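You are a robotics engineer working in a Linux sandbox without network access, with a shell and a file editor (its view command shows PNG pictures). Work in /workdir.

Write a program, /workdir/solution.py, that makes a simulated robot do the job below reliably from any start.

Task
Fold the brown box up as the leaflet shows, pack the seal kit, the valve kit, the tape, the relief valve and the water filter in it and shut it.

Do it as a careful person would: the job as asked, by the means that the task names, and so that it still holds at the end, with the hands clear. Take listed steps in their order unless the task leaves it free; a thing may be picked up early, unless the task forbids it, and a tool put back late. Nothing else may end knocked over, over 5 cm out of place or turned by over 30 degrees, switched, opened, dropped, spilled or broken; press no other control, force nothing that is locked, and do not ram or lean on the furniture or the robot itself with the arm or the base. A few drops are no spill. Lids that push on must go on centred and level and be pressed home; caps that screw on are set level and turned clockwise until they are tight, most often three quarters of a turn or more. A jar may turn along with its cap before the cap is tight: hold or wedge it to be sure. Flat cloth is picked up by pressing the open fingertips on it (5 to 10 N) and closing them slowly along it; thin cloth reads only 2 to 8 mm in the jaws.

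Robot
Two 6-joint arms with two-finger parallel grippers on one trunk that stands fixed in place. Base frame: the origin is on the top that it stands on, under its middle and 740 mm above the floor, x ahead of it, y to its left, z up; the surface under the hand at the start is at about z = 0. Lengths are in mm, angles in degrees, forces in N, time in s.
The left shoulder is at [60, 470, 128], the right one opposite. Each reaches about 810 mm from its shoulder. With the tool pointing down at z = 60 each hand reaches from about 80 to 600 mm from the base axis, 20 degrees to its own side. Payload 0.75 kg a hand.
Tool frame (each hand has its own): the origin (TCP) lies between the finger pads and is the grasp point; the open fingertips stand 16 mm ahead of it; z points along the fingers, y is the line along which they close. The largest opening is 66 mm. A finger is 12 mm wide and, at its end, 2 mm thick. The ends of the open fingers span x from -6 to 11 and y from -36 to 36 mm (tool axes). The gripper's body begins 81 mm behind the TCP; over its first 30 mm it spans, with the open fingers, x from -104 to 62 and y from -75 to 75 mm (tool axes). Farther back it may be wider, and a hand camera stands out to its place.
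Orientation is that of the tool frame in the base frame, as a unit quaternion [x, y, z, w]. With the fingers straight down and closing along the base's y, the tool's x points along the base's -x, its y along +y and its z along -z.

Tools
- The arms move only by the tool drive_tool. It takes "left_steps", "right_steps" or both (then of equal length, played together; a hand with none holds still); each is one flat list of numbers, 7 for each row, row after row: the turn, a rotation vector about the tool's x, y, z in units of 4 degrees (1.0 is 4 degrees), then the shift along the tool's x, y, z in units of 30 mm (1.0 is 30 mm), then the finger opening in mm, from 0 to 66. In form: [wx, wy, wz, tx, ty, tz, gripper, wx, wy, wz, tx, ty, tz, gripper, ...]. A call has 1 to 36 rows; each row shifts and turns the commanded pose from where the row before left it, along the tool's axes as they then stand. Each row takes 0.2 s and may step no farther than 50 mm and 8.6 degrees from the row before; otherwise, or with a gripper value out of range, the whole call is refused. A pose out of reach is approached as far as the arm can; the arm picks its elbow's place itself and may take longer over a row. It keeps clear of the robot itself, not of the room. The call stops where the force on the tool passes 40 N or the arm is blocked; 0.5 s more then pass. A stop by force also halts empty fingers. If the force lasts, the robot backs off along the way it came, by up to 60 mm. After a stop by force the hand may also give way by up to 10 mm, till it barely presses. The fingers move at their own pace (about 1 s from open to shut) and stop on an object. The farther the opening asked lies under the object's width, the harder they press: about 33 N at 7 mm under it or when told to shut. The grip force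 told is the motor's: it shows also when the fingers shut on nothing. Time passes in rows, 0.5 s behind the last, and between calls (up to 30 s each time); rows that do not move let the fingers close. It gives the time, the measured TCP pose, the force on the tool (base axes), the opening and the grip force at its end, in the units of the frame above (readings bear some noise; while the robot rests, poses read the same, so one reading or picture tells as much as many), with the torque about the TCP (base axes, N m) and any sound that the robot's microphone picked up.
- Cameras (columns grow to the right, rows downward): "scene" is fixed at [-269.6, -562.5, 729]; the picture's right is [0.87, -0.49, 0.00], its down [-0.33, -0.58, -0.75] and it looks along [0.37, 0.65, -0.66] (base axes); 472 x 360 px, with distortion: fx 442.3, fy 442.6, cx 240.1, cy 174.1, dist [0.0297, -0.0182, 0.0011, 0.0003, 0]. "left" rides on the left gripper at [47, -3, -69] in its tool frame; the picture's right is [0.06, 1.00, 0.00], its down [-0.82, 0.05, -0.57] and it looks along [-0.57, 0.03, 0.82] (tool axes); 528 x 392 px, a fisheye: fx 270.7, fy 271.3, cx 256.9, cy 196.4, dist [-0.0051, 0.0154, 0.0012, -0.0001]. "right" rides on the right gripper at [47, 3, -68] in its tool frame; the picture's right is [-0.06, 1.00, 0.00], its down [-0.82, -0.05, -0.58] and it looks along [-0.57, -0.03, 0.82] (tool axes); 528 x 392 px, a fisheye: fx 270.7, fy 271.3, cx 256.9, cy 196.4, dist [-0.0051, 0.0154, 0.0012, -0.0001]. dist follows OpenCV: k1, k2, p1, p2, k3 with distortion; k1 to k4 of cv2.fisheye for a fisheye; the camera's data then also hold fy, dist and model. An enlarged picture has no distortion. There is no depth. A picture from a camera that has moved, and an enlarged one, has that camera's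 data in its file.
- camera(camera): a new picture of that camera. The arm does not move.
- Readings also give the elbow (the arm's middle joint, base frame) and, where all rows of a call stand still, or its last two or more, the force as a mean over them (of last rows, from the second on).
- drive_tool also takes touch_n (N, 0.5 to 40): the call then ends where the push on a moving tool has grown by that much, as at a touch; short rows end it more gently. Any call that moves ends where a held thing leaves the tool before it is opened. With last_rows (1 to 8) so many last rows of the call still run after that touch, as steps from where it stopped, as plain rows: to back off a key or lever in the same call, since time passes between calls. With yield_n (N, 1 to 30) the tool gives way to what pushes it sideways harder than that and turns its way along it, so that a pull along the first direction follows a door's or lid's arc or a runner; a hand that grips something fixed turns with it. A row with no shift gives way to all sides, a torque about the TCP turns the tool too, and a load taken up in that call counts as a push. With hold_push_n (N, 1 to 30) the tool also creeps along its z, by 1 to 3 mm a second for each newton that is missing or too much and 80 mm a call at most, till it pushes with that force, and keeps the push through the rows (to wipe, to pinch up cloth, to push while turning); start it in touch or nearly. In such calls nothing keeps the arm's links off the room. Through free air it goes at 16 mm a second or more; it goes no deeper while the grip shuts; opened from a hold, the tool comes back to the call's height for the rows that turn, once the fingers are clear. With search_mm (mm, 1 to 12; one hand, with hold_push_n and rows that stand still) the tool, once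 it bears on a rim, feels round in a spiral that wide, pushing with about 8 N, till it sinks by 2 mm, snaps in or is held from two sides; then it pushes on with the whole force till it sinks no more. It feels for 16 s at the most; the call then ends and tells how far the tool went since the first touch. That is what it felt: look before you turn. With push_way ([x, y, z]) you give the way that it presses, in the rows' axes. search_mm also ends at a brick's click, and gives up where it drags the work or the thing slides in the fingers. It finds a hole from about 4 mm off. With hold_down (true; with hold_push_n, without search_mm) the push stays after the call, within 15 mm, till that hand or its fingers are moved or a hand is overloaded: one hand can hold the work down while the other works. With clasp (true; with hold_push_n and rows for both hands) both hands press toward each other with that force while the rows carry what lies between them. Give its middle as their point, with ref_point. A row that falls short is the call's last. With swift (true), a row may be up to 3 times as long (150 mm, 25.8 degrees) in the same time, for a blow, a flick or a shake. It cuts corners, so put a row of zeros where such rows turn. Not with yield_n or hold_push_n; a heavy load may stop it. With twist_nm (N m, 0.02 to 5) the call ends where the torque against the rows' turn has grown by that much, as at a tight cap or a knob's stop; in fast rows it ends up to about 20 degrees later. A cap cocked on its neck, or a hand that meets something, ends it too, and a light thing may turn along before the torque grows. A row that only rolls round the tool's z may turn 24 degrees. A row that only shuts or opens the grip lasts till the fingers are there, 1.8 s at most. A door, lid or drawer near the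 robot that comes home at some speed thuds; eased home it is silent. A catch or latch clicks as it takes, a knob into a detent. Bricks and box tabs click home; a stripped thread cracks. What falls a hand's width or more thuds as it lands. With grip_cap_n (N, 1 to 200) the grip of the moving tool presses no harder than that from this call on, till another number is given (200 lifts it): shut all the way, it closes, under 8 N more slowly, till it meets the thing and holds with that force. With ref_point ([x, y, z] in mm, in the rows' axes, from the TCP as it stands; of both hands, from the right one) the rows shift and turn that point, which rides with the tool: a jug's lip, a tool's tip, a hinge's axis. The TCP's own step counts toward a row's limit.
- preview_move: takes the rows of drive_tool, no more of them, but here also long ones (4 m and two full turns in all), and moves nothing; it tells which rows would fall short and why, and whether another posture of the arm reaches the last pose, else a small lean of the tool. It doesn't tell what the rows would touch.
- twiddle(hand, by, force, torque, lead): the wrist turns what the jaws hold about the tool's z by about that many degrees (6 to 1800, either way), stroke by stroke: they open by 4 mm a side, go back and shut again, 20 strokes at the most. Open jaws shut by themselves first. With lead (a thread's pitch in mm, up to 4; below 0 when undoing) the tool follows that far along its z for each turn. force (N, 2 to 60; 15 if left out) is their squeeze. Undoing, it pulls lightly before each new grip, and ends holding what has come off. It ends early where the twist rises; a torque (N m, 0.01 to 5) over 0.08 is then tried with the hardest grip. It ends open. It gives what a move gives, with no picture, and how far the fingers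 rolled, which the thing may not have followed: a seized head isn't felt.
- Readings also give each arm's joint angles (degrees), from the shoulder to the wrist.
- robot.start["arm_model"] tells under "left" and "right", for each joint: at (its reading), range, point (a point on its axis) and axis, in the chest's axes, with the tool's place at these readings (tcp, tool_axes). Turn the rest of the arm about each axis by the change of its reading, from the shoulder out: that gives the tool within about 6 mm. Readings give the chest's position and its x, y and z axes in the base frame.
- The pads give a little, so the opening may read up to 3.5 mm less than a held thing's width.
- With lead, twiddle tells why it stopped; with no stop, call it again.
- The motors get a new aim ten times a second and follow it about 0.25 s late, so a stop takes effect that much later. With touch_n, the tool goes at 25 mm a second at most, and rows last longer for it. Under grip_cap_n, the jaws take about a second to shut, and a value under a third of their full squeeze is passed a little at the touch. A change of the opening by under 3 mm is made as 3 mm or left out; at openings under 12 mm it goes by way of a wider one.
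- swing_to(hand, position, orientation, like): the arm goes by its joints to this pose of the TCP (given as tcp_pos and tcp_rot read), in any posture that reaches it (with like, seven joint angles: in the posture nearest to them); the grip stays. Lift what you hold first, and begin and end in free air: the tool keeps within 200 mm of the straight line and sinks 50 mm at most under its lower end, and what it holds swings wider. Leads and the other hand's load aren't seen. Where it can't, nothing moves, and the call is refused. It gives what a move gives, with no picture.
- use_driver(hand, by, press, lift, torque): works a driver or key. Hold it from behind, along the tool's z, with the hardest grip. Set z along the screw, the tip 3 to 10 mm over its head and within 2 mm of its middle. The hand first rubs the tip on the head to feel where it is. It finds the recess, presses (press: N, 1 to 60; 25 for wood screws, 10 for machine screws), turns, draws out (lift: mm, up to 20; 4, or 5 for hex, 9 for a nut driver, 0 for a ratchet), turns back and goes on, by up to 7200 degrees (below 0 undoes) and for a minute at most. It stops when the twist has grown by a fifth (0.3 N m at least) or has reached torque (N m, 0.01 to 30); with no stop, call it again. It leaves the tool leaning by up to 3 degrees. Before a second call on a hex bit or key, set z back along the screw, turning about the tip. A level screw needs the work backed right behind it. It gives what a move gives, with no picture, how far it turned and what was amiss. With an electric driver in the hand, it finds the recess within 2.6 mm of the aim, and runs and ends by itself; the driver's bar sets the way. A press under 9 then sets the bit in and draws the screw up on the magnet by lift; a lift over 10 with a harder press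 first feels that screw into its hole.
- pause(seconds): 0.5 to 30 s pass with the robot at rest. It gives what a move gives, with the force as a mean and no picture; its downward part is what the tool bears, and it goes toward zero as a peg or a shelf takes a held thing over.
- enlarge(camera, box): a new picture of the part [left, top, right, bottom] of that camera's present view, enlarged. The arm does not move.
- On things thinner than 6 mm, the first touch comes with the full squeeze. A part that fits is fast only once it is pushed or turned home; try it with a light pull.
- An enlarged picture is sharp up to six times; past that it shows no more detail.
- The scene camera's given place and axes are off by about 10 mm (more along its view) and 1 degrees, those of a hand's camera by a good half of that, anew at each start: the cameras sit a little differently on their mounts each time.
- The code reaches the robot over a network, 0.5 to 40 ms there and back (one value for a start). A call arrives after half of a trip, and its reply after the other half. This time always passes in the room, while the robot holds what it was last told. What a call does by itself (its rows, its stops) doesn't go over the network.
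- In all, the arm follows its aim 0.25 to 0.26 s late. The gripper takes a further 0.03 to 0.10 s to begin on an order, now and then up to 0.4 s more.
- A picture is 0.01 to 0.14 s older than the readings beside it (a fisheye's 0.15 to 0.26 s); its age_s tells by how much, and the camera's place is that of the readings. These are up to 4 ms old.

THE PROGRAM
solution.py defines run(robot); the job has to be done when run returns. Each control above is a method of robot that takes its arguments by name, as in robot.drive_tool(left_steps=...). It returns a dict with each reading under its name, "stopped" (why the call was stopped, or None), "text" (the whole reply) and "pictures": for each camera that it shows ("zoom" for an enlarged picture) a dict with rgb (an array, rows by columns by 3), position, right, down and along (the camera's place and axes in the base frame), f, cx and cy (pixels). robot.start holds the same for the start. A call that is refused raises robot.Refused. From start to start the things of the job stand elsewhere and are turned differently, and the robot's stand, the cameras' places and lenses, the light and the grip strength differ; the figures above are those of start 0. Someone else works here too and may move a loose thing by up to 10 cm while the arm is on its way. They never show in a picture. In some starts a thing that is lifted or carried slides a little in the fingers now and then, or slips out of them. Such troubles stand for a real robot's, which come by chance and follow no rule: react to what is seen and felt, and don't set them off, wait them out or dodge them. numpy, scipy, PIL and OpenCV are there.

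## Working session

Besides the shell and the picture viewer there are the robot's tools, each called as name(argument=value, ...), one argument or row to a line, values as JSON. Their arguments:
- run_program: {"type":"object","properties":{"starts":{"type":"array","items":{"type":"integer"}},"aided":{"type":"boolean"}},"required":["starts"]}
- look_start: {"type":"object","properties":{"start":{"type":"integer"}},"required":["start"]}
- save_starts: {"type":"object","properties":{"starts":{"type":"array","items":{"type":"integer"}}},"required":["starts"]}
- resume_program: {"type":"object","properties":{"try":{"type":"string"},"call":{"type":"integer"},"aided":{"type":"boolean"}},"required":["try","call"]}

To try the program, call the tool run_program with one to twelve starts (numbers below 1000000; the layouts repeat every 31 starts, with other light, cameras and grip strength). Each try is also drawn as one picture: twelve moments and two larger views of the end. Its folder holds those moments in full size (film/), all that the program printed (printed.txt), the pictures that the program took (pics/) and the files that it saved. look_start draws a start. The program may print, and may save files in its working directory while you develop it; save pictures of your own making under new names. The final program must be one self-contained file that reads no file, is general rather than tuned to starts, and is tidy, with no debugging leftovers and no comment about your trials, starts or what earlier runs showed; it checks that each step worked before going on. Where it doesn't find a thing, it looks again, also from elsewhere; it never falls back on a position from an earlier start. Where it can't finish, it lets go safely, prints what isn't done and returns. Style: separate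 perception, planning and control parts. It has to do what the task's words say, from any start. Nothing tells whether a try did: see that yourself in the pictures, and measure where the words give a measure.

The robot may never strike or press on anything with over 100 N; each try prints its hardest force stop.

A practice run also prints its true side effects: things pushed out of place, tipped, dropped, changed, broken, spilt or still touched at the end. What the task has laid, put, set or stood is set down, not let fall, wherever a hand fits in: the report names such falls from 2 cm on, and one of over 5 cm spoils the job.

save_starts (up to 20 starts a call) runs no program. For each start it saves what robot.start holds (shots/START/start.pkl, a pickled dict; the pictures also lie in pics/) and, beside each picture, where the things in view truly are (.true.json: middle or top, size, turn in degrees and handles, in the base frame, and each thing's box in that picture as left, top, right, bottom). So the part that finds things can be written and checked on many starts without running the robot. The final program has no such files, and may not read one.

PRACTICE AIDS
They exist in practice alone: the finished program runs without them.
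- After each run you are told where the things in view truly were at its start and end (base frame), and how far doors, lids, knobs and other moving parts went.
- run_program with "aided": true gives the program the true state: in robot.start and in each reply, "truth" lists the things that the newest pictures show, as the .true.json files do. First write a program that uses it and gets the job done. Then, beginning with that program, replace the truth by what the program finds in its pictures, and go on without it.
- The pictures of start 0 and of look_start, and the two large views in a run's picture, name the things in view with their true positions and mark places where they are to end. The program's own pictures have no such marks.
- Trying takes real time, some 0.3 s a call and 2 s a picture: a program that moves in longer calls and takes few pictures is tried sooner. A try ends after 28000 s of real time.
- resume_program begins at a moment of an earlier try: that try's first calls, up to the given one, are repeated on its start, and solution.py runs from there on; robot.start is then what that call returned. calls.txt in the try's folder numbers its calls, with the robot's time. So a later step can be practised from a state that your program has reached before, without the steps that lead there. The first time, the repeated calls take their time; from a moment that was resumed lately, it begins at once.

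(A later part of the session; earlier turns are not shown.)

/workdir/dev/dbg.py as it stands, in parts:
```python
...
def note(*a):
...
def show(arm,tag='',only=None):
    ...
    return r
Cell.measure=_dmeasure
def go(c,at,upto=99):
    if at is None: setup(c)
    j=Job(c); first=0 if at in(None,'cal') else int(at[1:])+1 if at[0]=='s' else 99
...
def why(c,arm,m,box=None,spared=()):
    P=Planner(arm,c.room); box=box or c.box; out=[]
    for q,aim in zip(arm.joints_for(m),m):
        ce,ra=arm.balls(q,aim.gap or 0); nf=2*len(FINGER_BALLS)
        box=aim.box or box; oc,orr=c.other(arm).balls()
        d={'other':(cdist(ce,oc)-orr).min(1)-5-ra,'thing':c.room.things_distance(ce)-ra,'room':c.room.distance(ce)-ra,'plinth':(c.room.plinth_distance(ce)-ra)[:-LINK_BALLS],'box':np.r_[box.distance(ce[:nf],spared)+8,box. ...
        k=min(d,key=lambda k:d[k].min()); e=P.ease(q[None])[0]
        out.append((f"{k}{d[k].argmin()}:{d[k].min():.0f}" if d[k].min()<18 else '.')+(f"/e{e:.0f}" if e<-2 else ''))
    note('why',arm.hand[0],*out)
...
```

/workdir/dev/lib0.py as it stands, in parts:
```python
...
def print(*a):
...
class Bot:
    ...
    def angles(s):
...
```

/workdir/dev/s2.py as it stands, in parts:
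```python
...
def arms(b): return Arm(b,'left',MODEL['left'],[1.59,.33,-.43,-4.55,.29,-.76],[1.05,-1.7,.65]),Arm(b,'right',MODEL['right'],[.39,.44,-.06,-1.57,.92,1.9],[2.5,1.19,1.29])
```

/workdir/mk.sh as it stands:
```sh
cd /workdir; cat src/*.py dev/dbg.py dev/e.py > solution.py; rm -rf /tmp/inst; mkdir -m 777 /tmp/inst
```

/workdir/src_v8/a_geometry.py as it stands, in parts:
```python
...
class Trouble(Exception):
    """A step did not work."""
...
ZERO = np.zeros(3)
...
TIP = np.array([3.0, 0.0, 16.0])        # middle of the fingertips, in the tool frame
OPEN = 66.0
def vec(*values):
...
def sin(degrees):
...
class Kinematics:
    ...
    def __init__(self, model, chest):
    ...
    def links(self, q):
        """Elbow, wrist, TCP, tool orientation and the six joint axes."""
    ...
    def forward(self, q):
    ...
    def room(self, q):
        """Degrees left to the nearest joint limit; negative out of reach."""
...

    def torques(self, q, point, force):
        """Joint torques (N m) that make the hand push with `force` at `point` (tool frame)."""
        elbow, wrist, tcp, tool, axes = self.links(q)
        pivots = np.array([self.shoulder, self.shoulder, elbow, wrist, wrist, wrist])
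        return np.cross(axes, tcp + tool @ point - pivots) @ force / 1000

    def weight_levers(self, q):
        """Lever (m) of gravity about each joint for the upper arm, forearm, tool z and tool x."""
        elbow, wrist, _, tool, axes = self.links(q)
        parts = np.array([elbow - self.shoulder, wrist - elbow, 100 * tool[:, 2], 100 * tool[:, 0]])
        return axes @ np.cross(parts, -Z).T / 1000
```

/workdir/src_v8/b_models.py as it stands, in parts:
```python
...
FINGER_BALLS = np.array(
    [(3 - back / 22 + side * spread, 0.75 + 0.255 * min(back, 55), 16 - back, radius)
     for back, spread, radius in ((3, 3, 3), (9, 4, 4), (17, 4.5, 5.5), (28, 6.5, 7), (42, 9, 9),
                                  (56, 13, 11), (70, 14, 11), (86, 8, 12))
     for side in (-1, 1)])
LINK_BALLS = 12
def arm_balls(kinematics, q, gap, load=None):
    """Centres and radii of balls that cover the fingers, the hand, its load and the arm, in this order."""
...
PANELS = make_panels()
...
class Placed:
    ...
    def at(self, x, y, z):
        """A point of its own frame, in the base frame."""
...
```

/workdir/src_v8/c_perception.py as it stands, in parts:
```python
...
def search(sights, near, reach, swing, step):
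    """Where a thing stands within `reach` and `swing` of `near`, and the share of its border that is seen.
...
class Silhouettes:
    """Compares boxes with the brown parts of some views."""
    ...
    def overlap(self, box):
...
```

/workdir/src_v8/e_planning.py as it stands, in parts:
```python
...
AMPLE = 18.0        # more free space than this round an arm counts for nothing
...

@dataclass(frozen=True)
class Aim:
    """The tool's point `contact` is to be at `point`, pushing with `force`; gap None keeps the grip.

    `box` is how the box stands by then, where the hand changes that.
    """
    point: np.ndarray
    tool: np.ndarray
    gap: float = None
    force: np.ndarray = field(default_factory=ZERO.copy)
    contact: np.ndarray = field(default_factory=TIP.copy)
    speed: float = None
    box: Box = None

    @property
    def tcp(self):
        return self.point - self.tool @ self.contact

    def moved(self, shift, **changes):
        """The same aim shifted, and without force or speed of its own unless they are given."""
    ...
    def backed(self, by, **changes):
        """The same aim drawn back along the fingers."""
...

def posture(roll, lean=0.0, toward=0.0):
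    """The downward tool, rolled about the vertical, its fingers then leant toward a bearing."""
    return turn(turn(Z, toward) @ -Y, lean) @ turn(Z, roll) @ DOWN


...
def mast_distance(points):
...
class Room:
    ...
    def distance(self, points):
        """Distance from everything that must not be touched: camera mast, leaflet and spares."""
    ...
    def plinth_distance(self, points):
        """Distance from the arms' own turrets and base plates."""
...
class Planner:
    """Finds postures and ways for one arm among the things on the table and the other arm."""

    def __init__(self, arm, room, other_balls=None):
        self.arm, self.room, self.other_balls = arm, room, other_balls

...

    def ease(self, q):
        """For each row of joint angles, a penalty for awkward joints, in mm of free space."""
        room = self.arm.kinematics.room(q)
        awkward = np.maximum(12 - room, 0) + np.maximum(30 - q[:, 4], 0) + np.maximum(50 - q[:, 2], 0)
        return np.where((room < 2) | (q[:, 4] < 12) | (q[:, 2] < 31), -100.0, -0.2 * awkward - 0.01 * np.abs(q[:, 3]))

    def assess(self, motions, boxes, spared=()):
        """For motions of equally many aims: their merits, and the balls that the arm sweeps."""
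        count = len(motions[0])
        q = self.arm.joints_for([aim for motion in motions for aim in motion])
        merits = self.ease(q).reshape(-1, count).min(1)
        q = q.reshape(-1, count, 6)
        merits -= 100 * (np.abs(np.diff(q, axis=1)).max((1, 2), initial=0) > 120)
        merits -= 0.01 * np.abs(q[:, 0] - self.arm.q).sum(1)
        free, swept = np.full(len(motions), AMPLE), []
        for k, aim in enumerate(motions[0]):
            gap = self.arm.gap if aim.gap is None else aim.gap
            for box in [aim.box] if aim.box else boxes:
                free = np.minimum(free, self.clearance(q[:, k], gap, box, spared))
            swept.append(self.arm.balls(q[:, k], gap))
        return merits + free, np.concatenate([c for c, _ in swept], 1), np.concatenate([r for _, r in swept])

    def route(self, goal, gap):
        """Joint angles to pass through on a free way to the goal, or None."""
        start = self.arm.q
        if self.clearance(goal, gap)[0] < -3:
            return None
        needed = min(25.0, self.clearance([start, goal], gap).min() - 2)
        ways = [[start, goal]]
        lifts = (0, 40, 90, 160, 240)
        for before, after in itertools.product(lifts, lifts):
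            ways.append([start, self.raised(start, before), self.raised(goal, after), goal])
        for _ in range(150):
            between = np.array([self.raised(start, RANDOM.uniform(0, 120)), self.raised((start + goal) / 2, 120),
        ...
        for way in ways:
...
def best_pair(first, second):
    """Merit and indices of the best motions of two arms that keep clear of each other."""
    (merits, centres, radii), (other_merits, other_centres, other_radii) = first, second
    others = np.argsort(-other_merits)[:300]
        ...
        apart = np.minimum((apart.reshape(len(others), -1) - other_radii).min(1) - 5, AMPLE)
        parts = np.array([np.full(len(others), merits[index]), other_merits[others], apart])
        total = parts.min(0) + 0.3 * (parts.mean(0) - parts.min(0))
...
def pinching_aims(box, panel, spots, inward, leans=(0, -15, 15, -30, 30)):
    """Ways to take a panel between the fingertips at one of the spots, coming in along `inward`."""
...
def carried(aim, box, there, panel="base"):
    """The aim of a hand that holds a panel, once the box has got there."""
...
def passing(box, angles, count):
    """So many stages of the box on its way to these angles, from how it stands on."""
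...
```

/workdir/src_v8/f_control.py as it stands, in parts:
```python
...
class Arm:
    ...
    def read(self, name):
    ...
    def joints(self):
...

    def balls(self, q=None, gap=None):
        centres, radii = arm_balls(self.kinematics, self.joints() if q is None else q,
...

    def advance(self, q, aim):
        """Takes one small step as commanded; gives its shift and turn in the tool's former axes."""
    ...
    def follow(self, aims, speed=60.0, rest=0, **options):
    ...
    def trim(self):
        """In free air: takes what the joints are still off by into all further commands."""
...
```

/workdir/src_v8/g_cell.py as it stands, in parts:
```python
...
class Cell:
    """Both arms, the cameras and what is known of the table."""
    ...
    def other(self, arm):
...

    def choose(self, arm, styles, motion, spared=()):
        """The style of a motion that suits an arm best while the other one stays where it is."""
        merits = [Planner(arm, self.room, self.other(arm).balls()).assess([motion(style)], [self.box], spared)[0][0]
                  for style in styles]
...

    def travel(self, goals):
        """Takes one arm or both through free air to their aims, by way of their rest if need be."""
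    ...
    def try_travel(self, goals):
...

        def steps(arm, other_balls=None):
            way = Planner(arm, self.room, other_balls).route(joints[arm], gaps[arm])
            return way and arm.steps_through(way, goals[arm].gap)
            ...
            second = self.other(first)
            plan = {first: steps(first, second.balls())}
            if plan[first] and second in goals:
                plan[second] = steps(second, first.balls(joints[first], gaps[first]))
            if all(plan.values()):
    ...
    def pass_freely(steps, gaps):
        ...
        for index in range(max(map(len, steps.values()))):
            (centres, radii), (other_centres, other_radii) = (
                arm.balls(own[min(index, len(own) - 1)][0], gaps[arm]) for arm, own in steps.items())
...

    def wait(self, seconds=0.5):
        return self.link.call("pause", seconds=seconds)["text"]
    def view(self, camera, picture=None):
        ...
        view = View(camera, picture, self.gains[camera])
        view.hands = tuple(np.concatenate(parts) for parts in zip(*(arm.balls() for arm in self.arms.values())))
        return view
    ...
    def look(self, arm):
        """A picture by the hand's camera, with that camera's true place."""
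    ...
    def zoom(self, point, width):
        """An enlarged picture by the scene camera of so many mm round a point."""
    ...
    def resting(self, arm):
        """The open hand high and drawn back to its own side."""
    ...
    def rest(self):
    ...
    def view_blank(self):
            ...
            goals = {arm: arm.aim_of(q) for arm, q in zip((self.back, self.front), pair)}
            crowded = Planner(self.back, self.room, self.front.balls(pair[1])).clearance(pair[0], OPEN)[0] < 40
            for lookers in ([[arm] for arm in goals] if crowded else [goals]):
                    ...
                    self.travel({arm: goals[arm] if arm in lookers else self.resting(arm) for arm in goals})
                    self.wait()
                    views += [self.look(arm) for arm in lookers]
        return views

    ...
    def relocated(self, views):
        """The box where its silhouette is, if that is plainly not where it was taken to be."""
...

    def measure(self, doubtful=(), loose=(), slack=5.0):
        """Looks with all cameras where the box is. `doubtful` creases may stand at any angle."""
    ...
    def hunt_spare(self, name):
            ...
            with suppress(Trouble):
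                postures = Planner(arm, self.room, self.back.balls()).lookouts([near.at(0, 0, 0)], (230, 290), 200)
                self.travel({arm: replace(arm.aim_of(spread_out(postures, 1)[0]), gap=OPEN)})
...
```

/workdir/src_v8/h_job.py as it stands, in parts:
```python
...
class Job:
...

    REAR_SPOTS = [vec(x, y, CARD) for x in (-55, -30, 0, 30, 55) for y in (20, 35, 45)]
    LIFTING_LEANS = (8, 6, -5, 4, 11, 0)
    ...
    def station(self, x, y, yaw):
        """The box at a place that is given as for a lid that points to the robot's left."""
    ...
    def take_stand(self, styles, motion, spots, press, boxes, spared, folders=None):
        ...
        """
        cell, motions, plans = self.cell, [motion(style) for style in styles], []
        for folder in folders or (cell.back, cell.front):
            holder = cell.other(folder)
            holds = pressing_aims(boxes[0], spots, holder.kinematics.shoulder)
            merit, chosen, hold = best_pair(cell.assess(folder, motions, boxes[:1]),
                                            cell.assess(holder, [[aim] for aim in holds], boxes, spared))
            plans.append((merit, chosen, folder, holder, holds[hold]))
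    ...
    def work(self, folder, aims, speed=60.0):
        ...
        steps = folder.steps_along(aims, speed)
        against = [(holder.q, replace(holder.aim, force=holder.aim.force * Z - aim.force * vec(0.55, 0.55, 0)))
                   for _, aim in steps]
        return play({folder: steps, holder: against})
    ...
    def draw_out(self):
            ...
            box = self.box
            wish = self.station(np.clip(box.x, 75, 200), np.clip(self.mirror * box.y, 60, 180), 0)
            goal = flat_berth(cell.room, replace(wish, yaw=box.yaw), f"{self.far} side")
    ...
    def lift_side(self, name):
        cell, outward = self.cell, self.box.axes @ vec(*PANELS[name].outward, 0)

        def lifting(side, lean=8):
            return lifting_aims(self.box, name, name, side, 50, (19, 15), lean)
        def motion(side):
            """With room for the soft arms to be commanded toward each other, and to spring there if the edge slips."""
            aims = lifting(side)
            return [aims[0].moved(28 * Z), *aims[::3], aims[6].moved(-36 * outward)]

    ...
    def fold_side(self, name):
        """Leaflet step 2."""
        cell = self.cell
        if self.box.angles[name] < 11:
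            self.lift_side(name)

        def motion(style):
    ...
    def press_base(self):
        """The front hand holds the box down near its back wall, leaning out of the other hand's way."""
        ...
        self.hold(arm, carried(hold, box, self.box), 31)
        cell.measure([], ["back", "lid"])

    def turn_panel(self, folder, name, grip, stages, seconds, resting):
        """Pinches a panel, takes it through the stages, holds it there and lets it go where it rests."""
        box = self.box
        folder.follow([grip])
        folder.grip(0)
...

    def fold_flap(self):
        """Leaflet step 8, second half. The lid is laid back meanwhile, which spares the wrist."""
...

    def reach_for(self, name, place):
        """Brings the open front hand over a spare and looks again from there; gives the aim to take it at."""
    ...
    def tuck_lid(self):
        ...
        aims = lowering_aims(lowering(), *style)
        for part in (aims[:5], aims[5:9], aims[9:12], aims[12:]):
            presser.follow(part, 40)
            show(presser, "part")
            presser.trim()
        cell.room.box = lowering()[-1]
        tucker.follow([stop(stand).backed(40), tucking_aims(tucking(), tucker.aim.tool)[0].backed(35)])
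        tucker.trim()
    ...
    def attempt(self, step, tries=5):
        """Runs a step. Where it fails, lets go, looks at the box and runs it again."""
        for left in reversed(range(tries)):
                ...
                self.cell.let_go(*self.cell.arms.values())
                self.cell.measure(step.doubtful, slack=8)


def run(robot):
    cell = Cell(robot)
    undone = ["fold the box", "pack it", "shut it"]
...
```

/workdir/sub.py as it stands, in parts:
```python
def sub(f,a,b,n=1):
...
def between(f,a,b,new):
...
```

```bash
cd /workdir && cat > /tmp/p1.py <<'E'
from sub import *
between('src/a_geometry.py','    def torques(self, q, point, force):',None,'''    def torques(self, q, point, force):
        """Joint torques (N m) that make the hand push with `force` at `point` (tool frame)."""
        elbow, wrist, tcp, tool, axes = self.links(q)
        pivots = np.stack(np.broadcast_arrays(self.shoulder, self.shoulder, elbow, wrist, wrist, wrist), -2)
        return np.cross(axes, (tcp + tool @ point)[..., None, :] - pivots) @ force / 1000

    def weight_levers(self, q):
        """Lever (m) of gravity about each joint for the upper arm, forearm, tool z and tool x."""
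        elbow, wrist, _, tool, axes = self.links(q)
        parts = np.stack([elbow - self.shoulder, wrist - elbow, 100 * tool[..., 2], 100 * tool[..., 0]], -2)
        return axes @ np.swapaxes(np.cross(parts, -Z), -1, -2) / 1000
''')
f='src/f_control.py'
between(f,'    def balls(self, q=None, gap=None):','    def advance(','''    def asked(self, q, force, contact):
        """The joint angles to ask for so that the joints, but for friction, come to rest at q and push with the force."""
        weight = self.kinematics.weight_levers(q) @ self.WEIGHTS
        return q - self.errors.joints - self.SAG * weight + self.GIVE * self.kinematics.torques(q, contact, force)

    def command(self, q, force, contact):
        """The pose to ask for, with friction and trim allowed for as well."""
        lag = self.LAG + self.LOADED_LAG * np.abs(self.kinematics.weight_levers(q) @ self.WEIGHTS)
        return self.kinematics.forward(self.asked(q, force, contact) - self.bias + self.lead * lag)

    def outline_at(self, q, gap, force=ZERO):
        true, radii = arm_balls(self.kinematics, q, gap, self.load)
        asked, _ = arm_balls(self.kinematics, self.asked(q, force, TIP), gap, self.load)
        return Outline(true + self.errors.base, asked, radii)

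    def outline(self):
        return self.outline_at(self.joints(), self.read("finger_gap"), self.aim.force)

''')
f='src/e_planning.py'
sub(f,'''def posture(roll,''','''@dataclass(frozen=True)
class Outline:
    """Balls that cover an arm as it truly stands, and as it is commanded, which is what the robot's own guard goes by."""
    true: np.ndarray
    asked: np.ndarray
    radii: np.ndarray

    def __getitem__(self, postures):
        return Outline(self.true[postures], self.asked[postures], self.radii)

    def apart(self, other):
        """For each of its postures, the free space between this arm and another."""
        gaps = [(cdist(own.reshape(-1, 3), theirs) - other.radii).min(1).reshape(own.shape[:-1])
                for own, theirs in ((self.true, other.true), (self.asked, other.asked))]
        return (np.minimum(*gaps) - self.radii).min(-1) - 5


def posture(roll,''')
between(f,'    def __init__(self, arm, room, other_balls=None):','    def ease(','''    def __init__(self, arm, room, other=None):
        self.arm, self.room, self.other = arm, room, other

    def clearance(self, q, gap):
        """Free space round the arm for each row of joint angles."""
        return self.free_space(self.arm.outline_at(np.atleast_2d(q), gap), self.room.box)

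    def free_space(self, outline, box, spared=None):
        """With `spared`, the fingers are at work: they may touch the table and all panels but those."""
        centres, fingers = outline.true, 2 * len(FINGER_BALLS)
        free = np.minimum(centres[..., 2], box.distance(centres))
        if spared is not None:
            free[:, :fingers] = box.distance(centres[:, :fingers], spared) + 8
        free = np.minimum.reduce([free, self.room.distance(centres), mast_distance(outline.asked) - 5])
        free[:, :-LINK_BALLS] = np.minimum(free, self.room.plinth_distance(centres))[:, :-LINK_BALLS]
        return np.minimum((free - outline.radii).min(1), outline.apart(self.other) if self.other else np.inf)

''')
between(f,'''            gap = self.arm.gap if aim.gap is None else aim.gap
            for box in [aim.box]''','    def route(','''            swept.append(self.arm.outline_at(q[:, k], self.arm.gap if aim.gap is None else aim.gap, aim.force))
            for box in [aim.box] if aim.box else boxes:
                free = np.minimum(free, self.free_space(swept[-1], box, spared))
        return merits + free, Outline(*(np.hstack([getattr(outline, part) for outline in swept])
                                        for part in ("true", "asked", "radii")))

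''')
sub(f,'their merits, and the balls that the arm sweeps','their merits, and the outlines that the arm sweeps')
between(f,'    (merits, centres, radii), (other_merits','        parts = np.array([np.full(len(others)','''    (merits, outlines), (other_merits, other_outlines) = first, second
    others = np.argsort(-other_merits)[:300]
    best = -np.inf, 0, 0
    for index in np.argsort(-merits)[:12]:
        apart = np.minimum(other_outlines[others].apart(outlines[index]), AMPLE)
''')
f='src/g_cell.py'
sub(f,'self.other(arm).balls())','self.other(arm).outline())')
sub(f,'''        def steps(arm, other_balls=None):
            way = Planner(arm, self.room, other_balls)''','''        def steps(arm, other=None):
            way = Planner(arm, self.room, other)''')
sub(f,'second.balls()','second.outline()')
sub(f,'first.balls(joints[first], gaps[first])','first.outline_at(joints[first], gaps[first])')
between(f,'''            (centres, radii), (other_centres, other_radii) = (''','    def wait(','''            first, second = (arm.outline_at(own[min(index, len(own) - 1)][0], gaps[arm]) for arm, own in steps.items())
            apart.append(first.apart(second))
        return min(apart) > max(3, min(30, apart[0] - 2, apart[-1] - 2))

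''')
sub(f,'''        view.hands = tuple(np.concatenate(parts) for parts in zip(*(arm.balls() for arm in self.arms.values())))''','''        left, right = (arm.outline() for arm in self.arms.values())
        view.hands = np.r_[left.true, right.true], np.r_[left.radii, right.radii]''')
sub(f,'self.front.balls(pair[1]))','self.front.outline_at(pair[1], OPEN))')
sub(f,'self.back.balls()','self.back.outline()')
f='src/h_job.py'
sub(f,'''        cell, motions, plans = self.cell, [motion(style) for style in styles], []
''','''        cell, motions, plans = self.cell, [motion(style) for style in styles], []
        bracing = max((self.BRACE * aim.force for aim in motions[0]), key=np.linalg.norm) - press * Z
''')
sub(f,'''            merit, chosen, hold = best_pair(cell.assess(folder, motions, boxes[:1]),
                                            cell.assess(holder, [[aim] for aim in holds], boxes, spared))''','''            holding = [[aim, replace(aim, force=bracing)] for aim in holds]
            merit, chosen, hold = best_pair(cell.assess(folder, motions, boxes[:1]),
                                            cell.assess(holder, holding, boxes, spared))''')
sub(f,'''        against = [(holder.q, replace(holder.aim, force=holder.aim.force * Z - aim.force * vec(0.55, 0.55, 0)))
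                   for _, aim in steps]''','''        against = [(holder.q, replace(holder.aim, force=holder.aim.force * Z + self.BRACE * aim.force)) for _, aim in steps]''')
sub(f,'''    REAR_SPOTS =''','''    BRACE = vec(-0.55, -0.55, 0)        # the holding hand's push for each newton of the folding hand's
    REAR_SPOTS =''')
sub(f,'''            """With room for the soft arms to be commanded toward each other, and to spring there if the edge slips."""
            aims = lifting(side)
            return [aims[0].moved(28 * Z), *aims[::3], aims[6].moved(-36 * outward)]''','''            return [lifting(side)[0].moved(28 * Z)] + lifting(side)[::3]''')
sub(f,'''        cell, outward = self.cell, self.box.axes @ vec(*PANELS[name].outward, 0)

        def lifting(side, lean=8):''','''        cell = self.cell

        def lifting(side, lean=8):''')
sub('dev/dbg.py',"ce,ra=arm.balls(q,aim.gap or 0); nf","o=arm.outline_at(q,aim.gap or 0); ce,ra=o.true,o.radii; nf")
sub('dev/dbg.py',"oc,orr=c.other(arm).balls()","o=c.other(arm).outline(); oc,orr=o.true,o.radii")
E
python3 /tmp/p1.py 2>&1 || (cp /tmp/p1.py . && python3 p1.py; rm p1.py); grep -n "balls(" dry.py dev/*.py | cut -c1-120; python3 - <<'E'
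import json,glob
for n in range(31):
    t={x['name']:x for f in glob.glob(f'/workdir/shots/{n}/pics/*.true.json') for x in (lambda d:d if isinstance(d,list) else d.get('things',d))(json.load(open(f)))}
    b=t['brown box']; print(n,[round(b['centre'][0]),round(b['centre'][1]),round(b['yaw'])],end='; ')
E
```

```text
dev/t_start.py:8:    v=View('scene',st['pictures']['scene']); v.rgb*=colour_gains([v]); v.hands=tuple(np.concatenate(p) 
0 [79, 160, 8]; 1 [85, 159, -8]; 2 [186, -96, -165]; 3 [88, 169, 15]; 4 [56, 180, 6]; 5 [84, 171, -11]; 6 [90, 188, -7]; 7 [32, 149, 0]; 8 [60, 146, -1]; 9 [73, 152, 1]; 10 [87, 190, -3]; 11 [196, -95, -165]; 12 [67, 179, 26]; 13 [50, 166, 8]; 14 [74, 165, 14]; 15 [80, 159, 1]; 16 [192, -58, 170]; 17 [73, 154, 4]; 18 [60, 172, -20]; 19 [91, 188, 1]; 20 [69, 187, -9]; 21 [84, 182, -19]; 22 [88, 164, -9]; 23 [38, 156, -1]; 24 [90, 185, 3]; 25 [70, 169, 18]; 26 [70, 164, -9]; 27 [74, 145, 0]; 28 [43, 183, -5]; 29 [83, 179, -2]; 30 [91, 166, -8]; 
```

```bash
cd /workdir && cat > p.py <<'E'
from sub import *
f='src/h_job.py'
sub(f,'''            wish = self.station(np.clip(box.x, 75, 200), np.clip(self.mirror * box.y, 60, 180), 0)''','''            least = 75 + 60 * max(0, -sin(box.yaw))     # more if its far side is turned toward the front arm
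            wish = self.station(np.clip(box.x, least, 200), np.clip(self.mirror * box.y, 60, 180), 0)''')
between(f,'    def fold_flap(self):','    def reach_for(','''    def turn_flap(self, goals, seconds, resting):
        """Takes the flap to one of these sets of angles, the earlier the better."""
        cell, folder, box = self.cell, self.cell.back, self.box

        def plan(style):
            along, index, goal = style
            grip = pinching_aims(box, "flap", [vec(along, 316, 0)], -Y, (0, -18, 18))[index]
            return replace(grip, gap=50.0), passing(box, goals[goal], 16)

        def motion(style):
            grip, stages = plan(style)
            return [grip.backed(40)] + [carried(grip, box, there, "flap") for there in stages[::3]]

        styles = list(itertools.product((0, -45, 45), range(6), range(len(goals))))
        grip, stages = plan(cell.choose(folder, styles, motion, costs=[0.8 * goal for _, _, goal in styles]))
        cell.travel({folder: grip.backed(40)})
        folder.trim()
        self.turn_panel(folder, "flap", grip, stages, seconds, resting)
        cell.measure(["lid"])

    def fold_flap(self):
        """Leaflet step 8, second half. The lid is laid back meanwhile, which spares the wrist."""
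        cell = self.cell
        self.press_base()
        self.turn_flap([{"flap": 112, "back": back} for back in (30, 22, 12)], 6,
                       {"flap": 62, "back": self.box.angles["back"]})
        if self.box.angles["flap"] < 35:
            raise Trouble("the flap has sprung back")
        cell.front.follow([cell.front.aim.moved(ZERO), cell.front.aim.backed(40)])
        cell.travel({cell.back: cell.resting(cell.back)})

''')
sub(f,'''        cell.measure([], ["back", "lid"])

        def lowering():''','''        cell.measure([], ["back", "lid"])
        if self.box.lid_slope < 32:     # too low for a finger to get behind it
            self.turn_flap([{"flap": 52, "lid": 8, "back": back} for back in (70, 60, 50, 40)], 2,
                           {"flap": 60, "lid": 11, "back": 32})

        def lowering():''')
sub(f,'''        for part in (aims[:5], aims[5:9], aims[9:12], aims[12:]):
            presser.follow(part, 40)
            show(presser, "part")
            presser.trim()
        cell.room.box = lowering()[-1]
''','''        presser.follow(aims[:5], 40)
        show(presser, "part")
        if not cell.shows(lowering()[4]):
            raise Trouble("the lid has not come along")
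        for part in (aims[5:9], aims[9:12], aims[12:]):
            presser.trim()
            presser.follow(part, 40)
            show(presser, "part")
        presser.trim()
        cell.room.box = lowering()[-1]
''')
sub(f,'''                self.cell.measure(step.doubtful, slack=8)
''','''                self.cell.measure(step.doubtful, slack=8)
                if left < tries - 1:
                    with suppress(Trouble):
                        self.cell.rest()
''')
sub(f,'''        """Runs a step. Where it fails, lets go, looks at the box and runs it again."""''','''        """Runs a step. Where it fails, lets go, looks at the box and runs it again, at length from the arms' rest."""''')
f='src/g_cell.py'
between(f,'    def choose(','    def travel(','''    def choose(self, arm, styles, motion, spared=(), costs=0.0):
        """The style of a motion that suits an arm best while the other one stays where it is."""
        planner = Planner(arm, self.room, self.other(arm).outline())
        merits = np.array([planner.assess([motion(style)], [self.box], spared)[0][0] for style in styles]) - costs
        note("merit", round(max(merits), 1), styles[np.argmax(merits)])
        if merits.max() < -9:
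            raise Trouble(f"the {arm.hand} hand has no room to work")
        return styles[merits.argmax()]

''')
sub(f,'''        self.wait()
        views = [self.look(arm) for arm in self.arms.values()] + [self.zoom(self.box.at(0, 30, 30), 560)]
        box = self.relocated(views)''','''        views = self.view_box()
        box = self.relocated(views)''')
sub(f,'''    def measure(self,''','''    def view_box(self):
        self.wait()
        return [self.look(arm) for arm in self.arms.values()] + [self.zoom(self.box.at(0, 30, 30), 560)]

    def shows(self, box):
        """Whether the cameras show this box rather than the one last known."""
        silhouettes = Silhouettes(self.view_box())
        note("shows", round(silhouettes.overlap(box), 2), round(silhouettes.overlap(self.box), 2))
        return silhouettes.overlap(box) > silhouettes.overlap(self.box)

    def measure(self,''')
sub('dev/dbg.py',"Cell.measure=_dmeasure\n","Cell.measure=_dmeasure\nif 'DRY' in globals(): Cell.shows=lambda c,b: True\n")
E
python3 p.py; ./mk.sh; cat dry.py | head -50 | cut -c1-220; python3 /tmp/t10.py 071 s0 4 | cut -c1-220
```

```text
import sys,os
exec(open('/workdir/dev/off.py').read())
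exec(compile(open('/workdir/solution.py').read(),'/workdir/solution.py','exec'))
_d='/tmp/dry'+os.environ.get('D',''); os.makedirs(_d,exist_ok=True); os.chdir(_d)
class R:
    class Refused(Exception): pass
    def __init__(s,st):
        s.start=st; s.r=dict(st); s.K={h:Kinematics(st['arm_model'][h],vec(*st['chest position'])) for h in('left','right')}; s.c={}
    def put(s,h,p,Rm,q=None):
        K=s.K[h]; s.c[h]=p,Rm; q=K.inverse(p,Rm,np.array(q or s.r[h+'_joint angles'])[K.REAL_JOINTS]*K.signs); q=q+Arm.SAG*(K.weight_levers(q)@Arm.WEIGHTS); p,Rm=K.forward(q)
        s.r[h+'_tcp_pos']=list(p); s.r[h+'_tcp_rot']=list(Rotation.from_matrix(Rm).as_quat()); s.r[h+'_joint angles']=list(np.insert(q*K.signs,2,0))
    def out(s,t=0): s.r['time']+=t+.5; return dict(s.r,text='click click',stopped=None)
    def drive_tool(s,**k):
        n=0
        for h in('left','right'):
            for i,w in enumerate(np.reshape(k.get(h+'_steps',[]),(-1,7))):
                assert np.linalg.norm(w[:3])*4<8.6 and np.linalg.norm(w[3:6])*30<50
                p,Rm=s.c[h]; s.put(h,p+Rm@w[3:6]*30,Rm@from_rotvec(w[:3]*4)); s.r[h+'_finger_gap']=max(w[6],MING[0]); n=i+1
        return s.out(n*.2)
    def swing_to(s,hand,position,orientation,like=None):
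        s.put(hand,np.array(position),Rotation.from_quat(orientation).as_matrix(),like); return s.out(1)
    def pause(s,**k): return s.out()
    def camera(s,camera): return {'pictures':s.start['pictures']}
    def enlarge(s,**k): return {'pictures':{'zoom':s.start['pictures']['scene']}}
def _ready(c):
    c.room.box=box=true_box(); aided_room(c); c.back,c.front=sorted(c.arms.values(),key=lambda arm:-box.local(arm.kinematics.shoulder)[1])
    c.room.doubt=25
    for a in c.arms.values(): a.swing(Planner(a,c.room).raised(a.q,30))
    c.rest(); n=len(c.view_blank()); c.rest(); c.room.doubt=0
    if n<10: note('EXC views',n)
Cell.get_ready=_ready
def _find(c,name,*a):
    t=T[name]; return a[1] if a and c.room.holds(a[1]) else Placed(*t['centre'][:2],t['yaw']+(0 if 'kit' in name else 90))
Cell.find_spare=Cell.spot_spare=_find
if not os.path.exists('/tmp/layouts.pkl'): pickle.dump({k:{n:l[0][1] for n,l in v.items()} for k,v in layouts().items()},open('/tmp/layouts.pkl','wb'))
LAY=pickle.load(open('/tmp/layouts.pkl','rb'))
for k,p in {2:(-190,-7,89),11:(-198,13,88),16:(-205,-22,95)}.items(): LAY[k]['box leaflet']=dict(name='box leaflet',centre=[*p[:2],130],yaw=p[2])
checkpoint=lambda c,n: note('CHECKPOINT',n,round(c.link.readings['time']))
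DRY=True
_rb=Job.raise_back
def _drb(s): _rb(s); s.cell.room.box=s.box.folded({'back':float(os.environ.get('S',38)),'lid':float(os.environ.get('LID',13))}).moved(s.box.axes@Y*8)
Job.raise_back=_drb
MING=[5.5]; _pack=Job.pack
def _dpack(s,n): MING[0]=SPARES[n].size[1]; _pack(s,n); MING[0]=5.5
Job.pack=_dpack
for n in sys.argv[1:]:
    MING[0]=5.5; st,tr=shot(n); st['truth']=list(LAY[int(n)%31].values()); T.clear(); open('out.txt','w'); run(R(st))
    print('==',n,''.join(l[:200] for l in open('out.txt') if ' #' not in l or os.environ.get('V'))[-int(os.environ.get('L',1500)):])
321 r0>0>1>1 dz-0/0.4 ex-2.0 N16 Fz15/0 mv10 | r1>1>54>23 dz-0/0.5 ex-2.0 N17 Fz14/-2 mv0
328 
331 l0>0>0>0 dz0/0.5 ex-2.5 N17 Fz17/-0 mv1 | l0>0>0>0 dz0/0.0 ex-2.3 N17 Fz18/-1 mv3 | l0>0>52>22 dz0/0.1 ex-1.4 N16 Fz16/2 mv0
335 l0>1>0>0 dz2/0.4 ex-2.9 N17 Fz18/-0 mv8 | l0>0>0>0 dz2/0.0 ex-3.1 N16 Fz19/-1 mv1 | l0>0>0>0 dz1/-0.3 ex-3.1 N14 Fz13/-0 mv0 | l0>0>0>0 dz2/0.1 ex-3.9 N13 Fz18/-2 mv0
403 l0>0>0>0 dz1/-0.2 ex-0.3 N17 Fz24/0 mv2 | l0>0>0>0 dz1/-0.1 ex-1.7 N15 Fz21/0 mv0 | l0>0>1>1 dz0/-0.1 ex-1.6 N13 Fz17/2 mv1 | l1>1>44>18 dz1/0.0 ex-1.9 N15 Fz27/3 mv0
404 l0>0>0>0 dz1/-0.1 ex-1.0 N16 Fz19/-2 mv2 | l0>0>0>0 dz1/0.4 ex-2.3 N16 Fz20/-0 mv1 | l1>2>54>23 dz1/0.7 ex-1.0 N17 Fz19/-2 mv1
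411 l0>0>0>0 dz1/0.0 ex-1.9 N15 Fz16/-1 mv5 | l0>0>0>0 dz1/-0.1 ex-3.6 N15 Fz18/0 mv1 | l0>1>0>0 dz1/0.7 ex-2.6 N16 Fz13/-1 mv6 | l0>1>0>0 dz1/0.8 ex-3.7 N14 Fz14/-2 mv1
419 r0>0>0>0 dz1/0.0 ex-1.6 N16 Fz24/3 mv12 | r0>2>54>23 dz1/1.2 ex-1.9 N17 Fz19/-2 mv1
420 l0>1>0>0 dz1/1.1 ex-2.5 N16 Fz14/0 mv6 | l0>0>53>22 dz1/0.4 ex-2.8 N16 Fz12/-3 mv0
425 l0>0>0>0 dz2/-0.2 ex-3.0 N14 Fz19/0 mv10 | l0>0>0>0 dz2/-0.3 ex-3.4 N14 Fz19/0 mv1 | l0>0>0>0 dz1/-0.3 ex-3.8 N13 Fz20/1 mv0 | l0>0>0>0 dz2/-0.2 ex-5.0 N15 Fz19/-1 mv1
429 l0>0>0>0 dz1/0.5 ex-1.3 N17 Fz16/0 mv3 | l0>0>0>0 dz0/0.6 ex-1.7 N16 Fz16/-2 mv0 | l0>1>0>0 dz0/0.7 ex-1.0 N16 Fz11/-0 mv2 | l0>1>0>0 dz1/0.9 ex-2.2 N16 Fz12/-2 mv1
433 
```

```bash
cd /workdir && cat > /tmp/t16.py <<'E'
import sys,glob,re
for run in sys.argv[1:]:
    tot={0:[0,0],1:[0,0],6:[0,0]}; line=''
    for d in sorted(glob.glob(f'/workdir/runs/{run}_*')):
        s=0; seq={0:'',1:'',6:''}
        for l in open(d+'/out.txt'):
            if m:=re.match(r'(?:CHECKPOINT|RESUMED) s(\d+)',l): s=int(m[1])+1
            if l.startswith('lift') and s in seq:
                if s<2:
                    a=[int(x) for x in re.findall(r' [lr]s[=~](-?\d+)',l) if int(x)<80]; ok=bool(a) and max(a)>25
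                else:
                    a=re.search(r' front[=~](\d+)',l); ok=bool(a) and int(a[1])>15
                seq[s]+='Y' if ok else '.'; tot[s][0]+=ok; tot[s][1]+=1
            if l.startswith('TROUBLE') and s in seq: seq[s]+='!'
        line+=f"{d.split('start')[1]}: {seq[0]} {seq[1]} {seq[6]} | "
    print(run,tot,'\n ',line)
E
python3 /tmp/t16.py 062 064 066 067 068 069 070 071; diff <(sed -n '/^def lifting_aims/,/^def pushing/p' src_v7/e_planning.py) <(sed -n '/^def lifting_aims/,/^def pushing/p' src/e_planning.py)
```

```text
062 {0: [0, 0], 1: [11, 26], 6: [0, 0]} 
  100: ! .Y  | 105:  .YY  | 109:  !Y  | 120:  Y  | 221: ! ......!....Y!  | 245:  .Y  | 31:  .Y  | 49:  !!!.Y!YY!  | 
064 {0: [0, 0], 1: [2, 15], 6: [0, 0]} 
  100:  !!!!!  | 105:  .Y!  | 109:  Y  | 143:  !...!!!!  | 245:  .!...!!!.!  | 49:  ...!.  | 
066 {0: [0, 0], 1: [0, 0], 6: [0, 0]} 
  313:    | 317:    | 323:    | 328:    | 
067 {0: [12, 38], 1: [1, 142], 6: [0, 0]} 
  317: .Y ....!....!....!....!....!  | 320: .Y ....!....!....!....!....!  | 321: Y ....!....!....!....!....!  | 322: .Y .Y  | 323: .Y ....!....!....!....!....!  | 328: ....!.Y ....!....!....!....!....!  | 329: .Y!!!!!   | 331: ....!....!!....!..!   | 333: .YY ....!....!....!....!....!  | 335: .YYY! ....!....!....!....!....!  | 
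068 {0: [13, 42], 1: [7, 37], 6: [14, 17]} 
  312: Y .Y .Y | 314: .Y . YY | 317: .Y .Y YY | 320: .Y .Y YY | 321: Y .Y !!!!! | 322: .Y .Y YY | 323: .Y . YY | 328: ....!....!....!....!....!   | 329: .Y .Y ..Y | 331: . !.!!!Y!  | 333: .YY . YY | 335: .YYY ....!....!....!....!....!  | 
069 {0: [0, 0], 1: [0, 0], 6: [0, 0]} 
  335:    | 
070 {0: [0, 0], 1: [0, 0], 6: [0, 0]} 
  328:    | 
071 {0: [12, 31], 1: [10, 41], 6: [20, 23]} 
  321: Y .Y .YY | 328: !!Y!!!   | 331: .Y ..Y YY | 335: ..Y .....Y YY | 403: ...Y ...Y YY | 404: ..Y ..!Y YY | 411: ...Y ..!...Y YY | 419: Y .Y YY | 420: .Y .Y ..YY | 425: .Y .....Y YY | 429: ...Y ..!..!..!Y YY | 433: ...Y !!!!!  | 
1c1
< def lifting_aims(box, crease, panel, side, angle, squeeze, leans=(3, -8), gap=0.0):
---
> def lifting_aims(box, crease, panel, side, angle, squeeze, lean, gap=0.0):
9,11c9,11
<     contact = TIP + side * beside * Y + start[2] / cos(leans[0] + 6) * vec(0, slope * side, -1)
<     down = Aim(start, across(box, panel, leans[0], side), gap, -7 * Z - squeeze[0] * outward, contact, 10)
<     aims = [down.moved((7 + start[2] * sin(leans[0] + 6)) * outward, force=-10 * Z, speed=15), down]
---
>     contact = TIP + side * beside * Y + start[2] / cos(lean + 6) * vec(0, slope * side, -1)
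>     down = Aim(start, across(box, panel, lean, side), gap, -8 * Z - squeeze[0] * outward, contact, 10)
>     aims = [down.moved((7 + start[2] * sin(lean + 6)) * outward, force=-10 * Z, speed=15), down]
17,18c17
<         aims.append(replace(down, point=bent.point(panel, edge), force=force, speed=15 + 2 * start[2],
<                             tool=across(box, panel, np.interp(bend, (0, 25), leans), side)))
---
>         aims.append(replace(down, point=bent.point(panel, edge), force=force, speed=15 + 2 * start[2]))
```

```bash
cd /workdir && sed -n '/def lift_edge/,/def overfold/p;/def lift_side/,/def fold_side/p' src_v7/h_job.py; for r in 069_start335 070_start328; do echo $r; grep -E "^(lift|push|down|TRY|try|V|v|\(|\[)" runs/$r/out.txt | sed -E 's/ (lbe|rbe|lfe|rfe)[=~]-?[0-9]+//g' | cut -c1-130 | head -8; done
```

```text
    def lift_edge(self, folder, aims):
        """Runs `lifting_aims` at the height at which the finger feels the table, and lets go."""
        folder.follow([aims[0].moved(5 * Z), aims[0]])
        level = np.clip(folder.miss()[2], -2, 3) * Z
        show(folder, "down")
        self.work(folder, [replace(aims[1], point=aims[1].point + level)])
        show(folder, "push")
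        self.work(folder, [replace(aim, point=aim.point + level) for aim in aims[2:]])
        show(folder, "lift")
        self.work(folder, [aim.moved(12 * unit(aims[0].point - aims[1].point)) for aim in aims[:3:-1]], 90)

    def overfold(self, folder, name, style):
    def lift_side(self, name):
        cell, outward = self.cell, self.box.axes @ vec(*PANELS[name].outward, 0)

        def lifting(side):
            return lifting_aims(self.box, name, name, side, 50, (19, 15))

        def motion(side):
            """With room for the soft arms to be commanded toward each other, and to spring there if the edge slips."""
            aims = lifting(side)
            return [aims[0].moved(28 * Z), *aims[::3], aims[6].moved(-36 * outward)]

        folder, side = self.take_stand((1, -1), motion, self.spots_facing(name), 27, [self.box], [], [cell.back])
        cell.measure()
        for _ in range(4):
            self.lift_edge(folder, lifting(side))
            self.expect({name: 19})
            cell.measure([name])
            if self.box.angles[name] > 11:
                self.withdraw({cell.front: 25, folder: 60})
                return
        raise Trouble(f"the {name} does not rise")

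    def fold_side(self, name):
069_start335
VAR (19, 19) (3, -8) -1
down   #135 l (-166.8 -0.1 1.4) e(-0.0 -0.1 1.4) F(1 2 14) g0 [137 208 -2]
VAR (19, 19) (-8, -8) -1
down   #147 l (-166.3 0.8 1.2) e(0.5 0.8 1.2) F(1 1 13) g0 [133 208 -2]
VAR (19, 19) (8, 8) -1
down   #159 l (-167.3 -1.5 2.0) e(-0.6 -1.5 2.0) F(0 4 15) g0 [133 207 -2] ls=1
VAR (25, 25) (3, -8) -1
down   #171 l (-165.0 -1.1 1.4) e(1.7 -1.1 1.4) F(-0 2 19) g0 [134 207 -2] ls=3
070_start328
VAR (19, 19) (-8, -8) -1
down   #45 l (165.3 2.3 0.2) e(-1.4 2.3 0.2) F(-2 3 17) g0 [60 172 -20]
VAR (19, 19) (8, 8) -1
down   #58 l (171.4 3.5 3.0) e(4.2 3.5 0.9) F(-5 7 34) g0 [56 170 -19]
VAR (19, 19) (8, 8) -1
down   #71 l (172.6 -2.0 7.9) e(4.5 -2.0 1.3) F(-2 2 35) g0 [57 172 -19] rs=7
```

```bash
cd /workdir && cat /tmp/t10.py; python3 /tmp/t10.py 068 s0 3 | cut -c1-200;  python3 /tmp/t10.py 068 cal 3 | cut -c1-200; python3 /tmp/t10.py 071 cal 4 | cut -c1-200
```

```text
import glob,re,sys
for r in sorted(glob.glob(f'/workdir/runs/{sys.argv[1]}_*')):
    L=open(r+'/out.txt').read().split('\n'); out=[]; ck='cal'; cnt={}
    for i,l in enumerate(L):
        if l.startswith('CHECKPOINT'): ck=l.split()[1]
        if l.startswith('down') and L[i+2].startswith('lift') and ck in sys.argv[2].split(','):
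            P=[[float(x) for x in re.findall(r'-?\d+\.?\d*',x[x.index('('):x.index(']')])] for x in L[i:i+3]]
            m=re.search(r'(\w+) (-?\d+)/(-?\d+)$',L[i+3]); n=m.group(1)
            a=[int((re.search(rf' {n}[=~](-?\d+)',x) or [0,0])[1]) for x in L[i:i+3]]
            k=1 if n=='front' else 0; s=1 if P[0][k]>0 else -1
            cnt[ck]=cnt.get(ck,0)+1
            if cnt[ck]<=int(sys.argv[3]): out.append(f"{n[0]}{a[0]}>{a[1]}>{a[2]}>{m.group(3)} dz{P[0][5]:.0f}/{P[1][2]-P[0][2]:.1f} ex{s*P[1][3+k]:.1f} N{s*P[1][6+k]:.0f} Fz{P[0][8]:.0f}/{P[1][8]:.0f} mv{max(abs(P[2][10]-P[0][10]),abs(P[2][11]-P[0][11])):.0f}")
    print(r[-3:],' | '.join(out))
312 r0>0>4>4 dz1/-0.1 ex-1.2 N17 Fz20/-2 mv1 | r4>5>53>23 dz2/0.7 ex0.0 N18 Fz16/-1 mv0
314 l0>0>7>7 dz0/0.5 ex-1.6 N17 Fz18/-1 mv5
317 l0>0>7>7 dz0/-0.2 ex-1.4 N18 Fz19/0 mv1 | l7>7>48>20 dz1/0.2 ex-1.9 N17 Fz20/-0 mv0
320 l0>0>4>4 dz0/0.1 ex-3.0 N16 Fz18/1 mv1 | l4>4>51>22 dz0/-0.1 ex-2.5 N18 Fz18/0 mv0
321 r0>0>5>5 dz0/0.0 ex-1.6 N17 Fz15/-1 mv4 | r5>6>53>23 dz-0/0.5 ex-0.9 N17 Fz18/-1 mv0
322 l0>0>0>0 dz1/0.1 ex-2.0 N16 Fz23/-2 mv3 | l0>0>49>20 dz1/0.3 ex-2.1 N14 Fz19/-3 mv0
323 l0>0>9>9 dz0/0.3 ex-1.8 N17 Fz18/0 mv2
328 
329 l0>0>7>7 dz2/0.0 ex-1.5 N16 Fz22/-3 mv3 | l7>8>54>23 dz2/0.8 ex-0.8 N16 Fz19/-1 mv0
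331 l0>0>9>9 dz7/-0.2 ex1.8 N18 Fz39/8 mv5 | l10>10>51>22 dz7/0.1 ex1.6 N18 Fz35/5 mv1
333 l0>0>6>6 dz0/0.3 ex-2.4 N16 Fz17/1 mv6
335 l0>1>0>0 dz2/0.5 ex-2.6 N16 Fz15/-3 mv4 | l0>2>0>0 dz2/1.6 ex-3.3 N16 Fz16/-3 mv1 | l0>0>0>0 dz2/0.5 ex-3.5 N14 Fz15/-2 mv1
312 l0>2>58>26 dz-7/1.4 ex5.3 N30 Fz2/-6 mv3
314 r0>0>3>3 dz2/0.1 ex-2.3 N17 Fz19/-2 mv1 | r3>5>55>24 dz2/1.4 ex0.2 N19 Fz18/-1 mv0
317 r0>0>8>8 dz0/0.2 ex-1.9 N18 Fz15/-0 mv1 | r8>10>57>26 dz0/2.1 ex-0.6 N18 Fz11/-0 mv0
320 r0>1>8>8 dz1/1.1 ex-0.5 N19 Fz12/-1 mv2 | r8>12>57>25 dz0/3.4 ex0.3 N19 Fz14/0 mv0
321 l0>4>58>26 dz-8/2.4 ex-0.0 N24 Fz2/-3 mv3
322 r0>0>3>3 dz0/0.2 ex0.2 N16 Fz16/4 mv0 | r3>3>51>21 dz0/0.1 ex0.7 N16 Fz18/1 mv0
323 r0>1>10>10 dz2/0.6 ex-0.8 N17 Fz18/-2 mv1 | r10>13>63>29 dz2/3.1 ex1.1 N19 Fz17/2 mv1
328 r0>0>0>0 dz1/0.2 ex-1.8 N22 Fz16/0 mv1 | r0>0>0>0 dz1/0.2 ex-2.5 N21 Fz13/-1 mv0 | r0>0>1>1 dz1/0.0 ex-2.8 N20 Fz14/0 mv0
329 r0>0>9>9 dz1/0.4 ex-1.4 N21 Fz14/-2 mv1 | r9>11>57>25 dz1/2.1 ex0.8 N21 Fz10/1 mv1
331 r0>0>2>2 dz8/0.1 ex-2.5 N17 Fz28/5 mv0
321 l0>4>56>25 dz-7/1.0 ex-2.1 N28 Fz2/-2 mv3
328 r0>0>54>23 dz1/0.0 ex-3.0 N21 Fz13/-2 mv1
331 r0>1>1>1 dz-0/0.8 ex0.2 N22 Fz13/0 mv2 | r1>2>56>25 dz-1/1.1 ex-0.0 N22 Fz13/-0 mv0
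335 r0>0>0>0 dz0/0.3 ex-1.8 N17 Fz13/-0 mv1 | r0>0>0>0 dz-0/0.5 ex-0.4 N18 Fz17/-1 mv1 | r0>0>56>24 dz-0/0.1 ex0.9 N16 Fz13/7 mv0
403 r0>0>0>0 dz-1/0.6 ex-3.3 N19 Fz16/0 mv2 | r0>0>0>0 dz-1/0.4 ex-2.0 N18 Fz12/-2 mv2 | r0>0>3>3 dz-1/0.3 ex-0.9 N17 Fz12/-0 mv1 | r3>3>53>23 dz-1/0.0 ex-1.5 N17 Fz13/-1 mv1
404 r0>0>0>0 dz1/-0.1 ex-2.5 N17 Fz15/1 mv1 | r0>1>0>0 dz0/0.7 ex-1.7 N20 Fz14/-0 mv1 | r0>0>56>24 dz0/0.2 ex-0.8 N18 Fz15/-2 mv1
411 r0>0>0>0 dz0/0.1 ex-1.5 N18 Fz11/-1 mv2 | r0>0>0>0 dz-0/0.4 ex-1.1 N19 Fz12/-1 mv1 | r0>0>4>4 dz-0/0.5 ex0.6 N19 Fz12/-1 mv1 | r4>6>58>25 dz0/1.7 ex-0.4 N19 Fz11/1 mv1
419 l0>2>58>26 dz-8/-0.4 ex0.2 N21 Fz4/-3 mv1
420 r0>0>3>3 dz2/0.1 ex-1.9 N18 Fz19/1 mv5 | r3>3>52>22 dz2/0.3 ex-1.8 N18 Fz19/1 mv0
425 r0>0>3>3 dz1/0.7 ex-1.4 N20 Fz15/-0 mv2 | r3>3>52>23 dz1/0.4 ex-0.2 N20 Fz16/-1 mv1
429 r0>0>0>0 dz1/0.1 ex-3.0 N21 Fz17/0 mv2 | r0>0>0>0 dz1/-0.1 ex-1.9 N21 Fz14/0 mv1 | r0>0>3>3 dz1/0.0 ex-0.9 N19 Fz17/-2 mv1 | r3>4>57>25 dz1/0.5 ex-2.1 N17 Fz16/-1 mv1
433 r0>0>0>0 dz2/0.3 ex-0.7 N19 Fz12/-1 mv5 | r0>0>0>0 dz2/-0.1 ex-1.0 N21 Fz15/-1 mv0 | r0>0>5>5 dz1/0.0 ex0.4 N19 Fz11/-1 mv1 | r5>6>52>22 dz2/1.3 ex-0.3 N21 Fz13/-0 mv0Traceback (most recent call last):
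  File "/tmp/t10.py", line 8, in <module>
    m=re.search(r'(\w+) (-?\d+)/(-?\d+)$',L[i+3]); n=m.group(1)
                                                     ^^^^^^^
AttributeError: 'NoneType' object has no attribute 'group'
```

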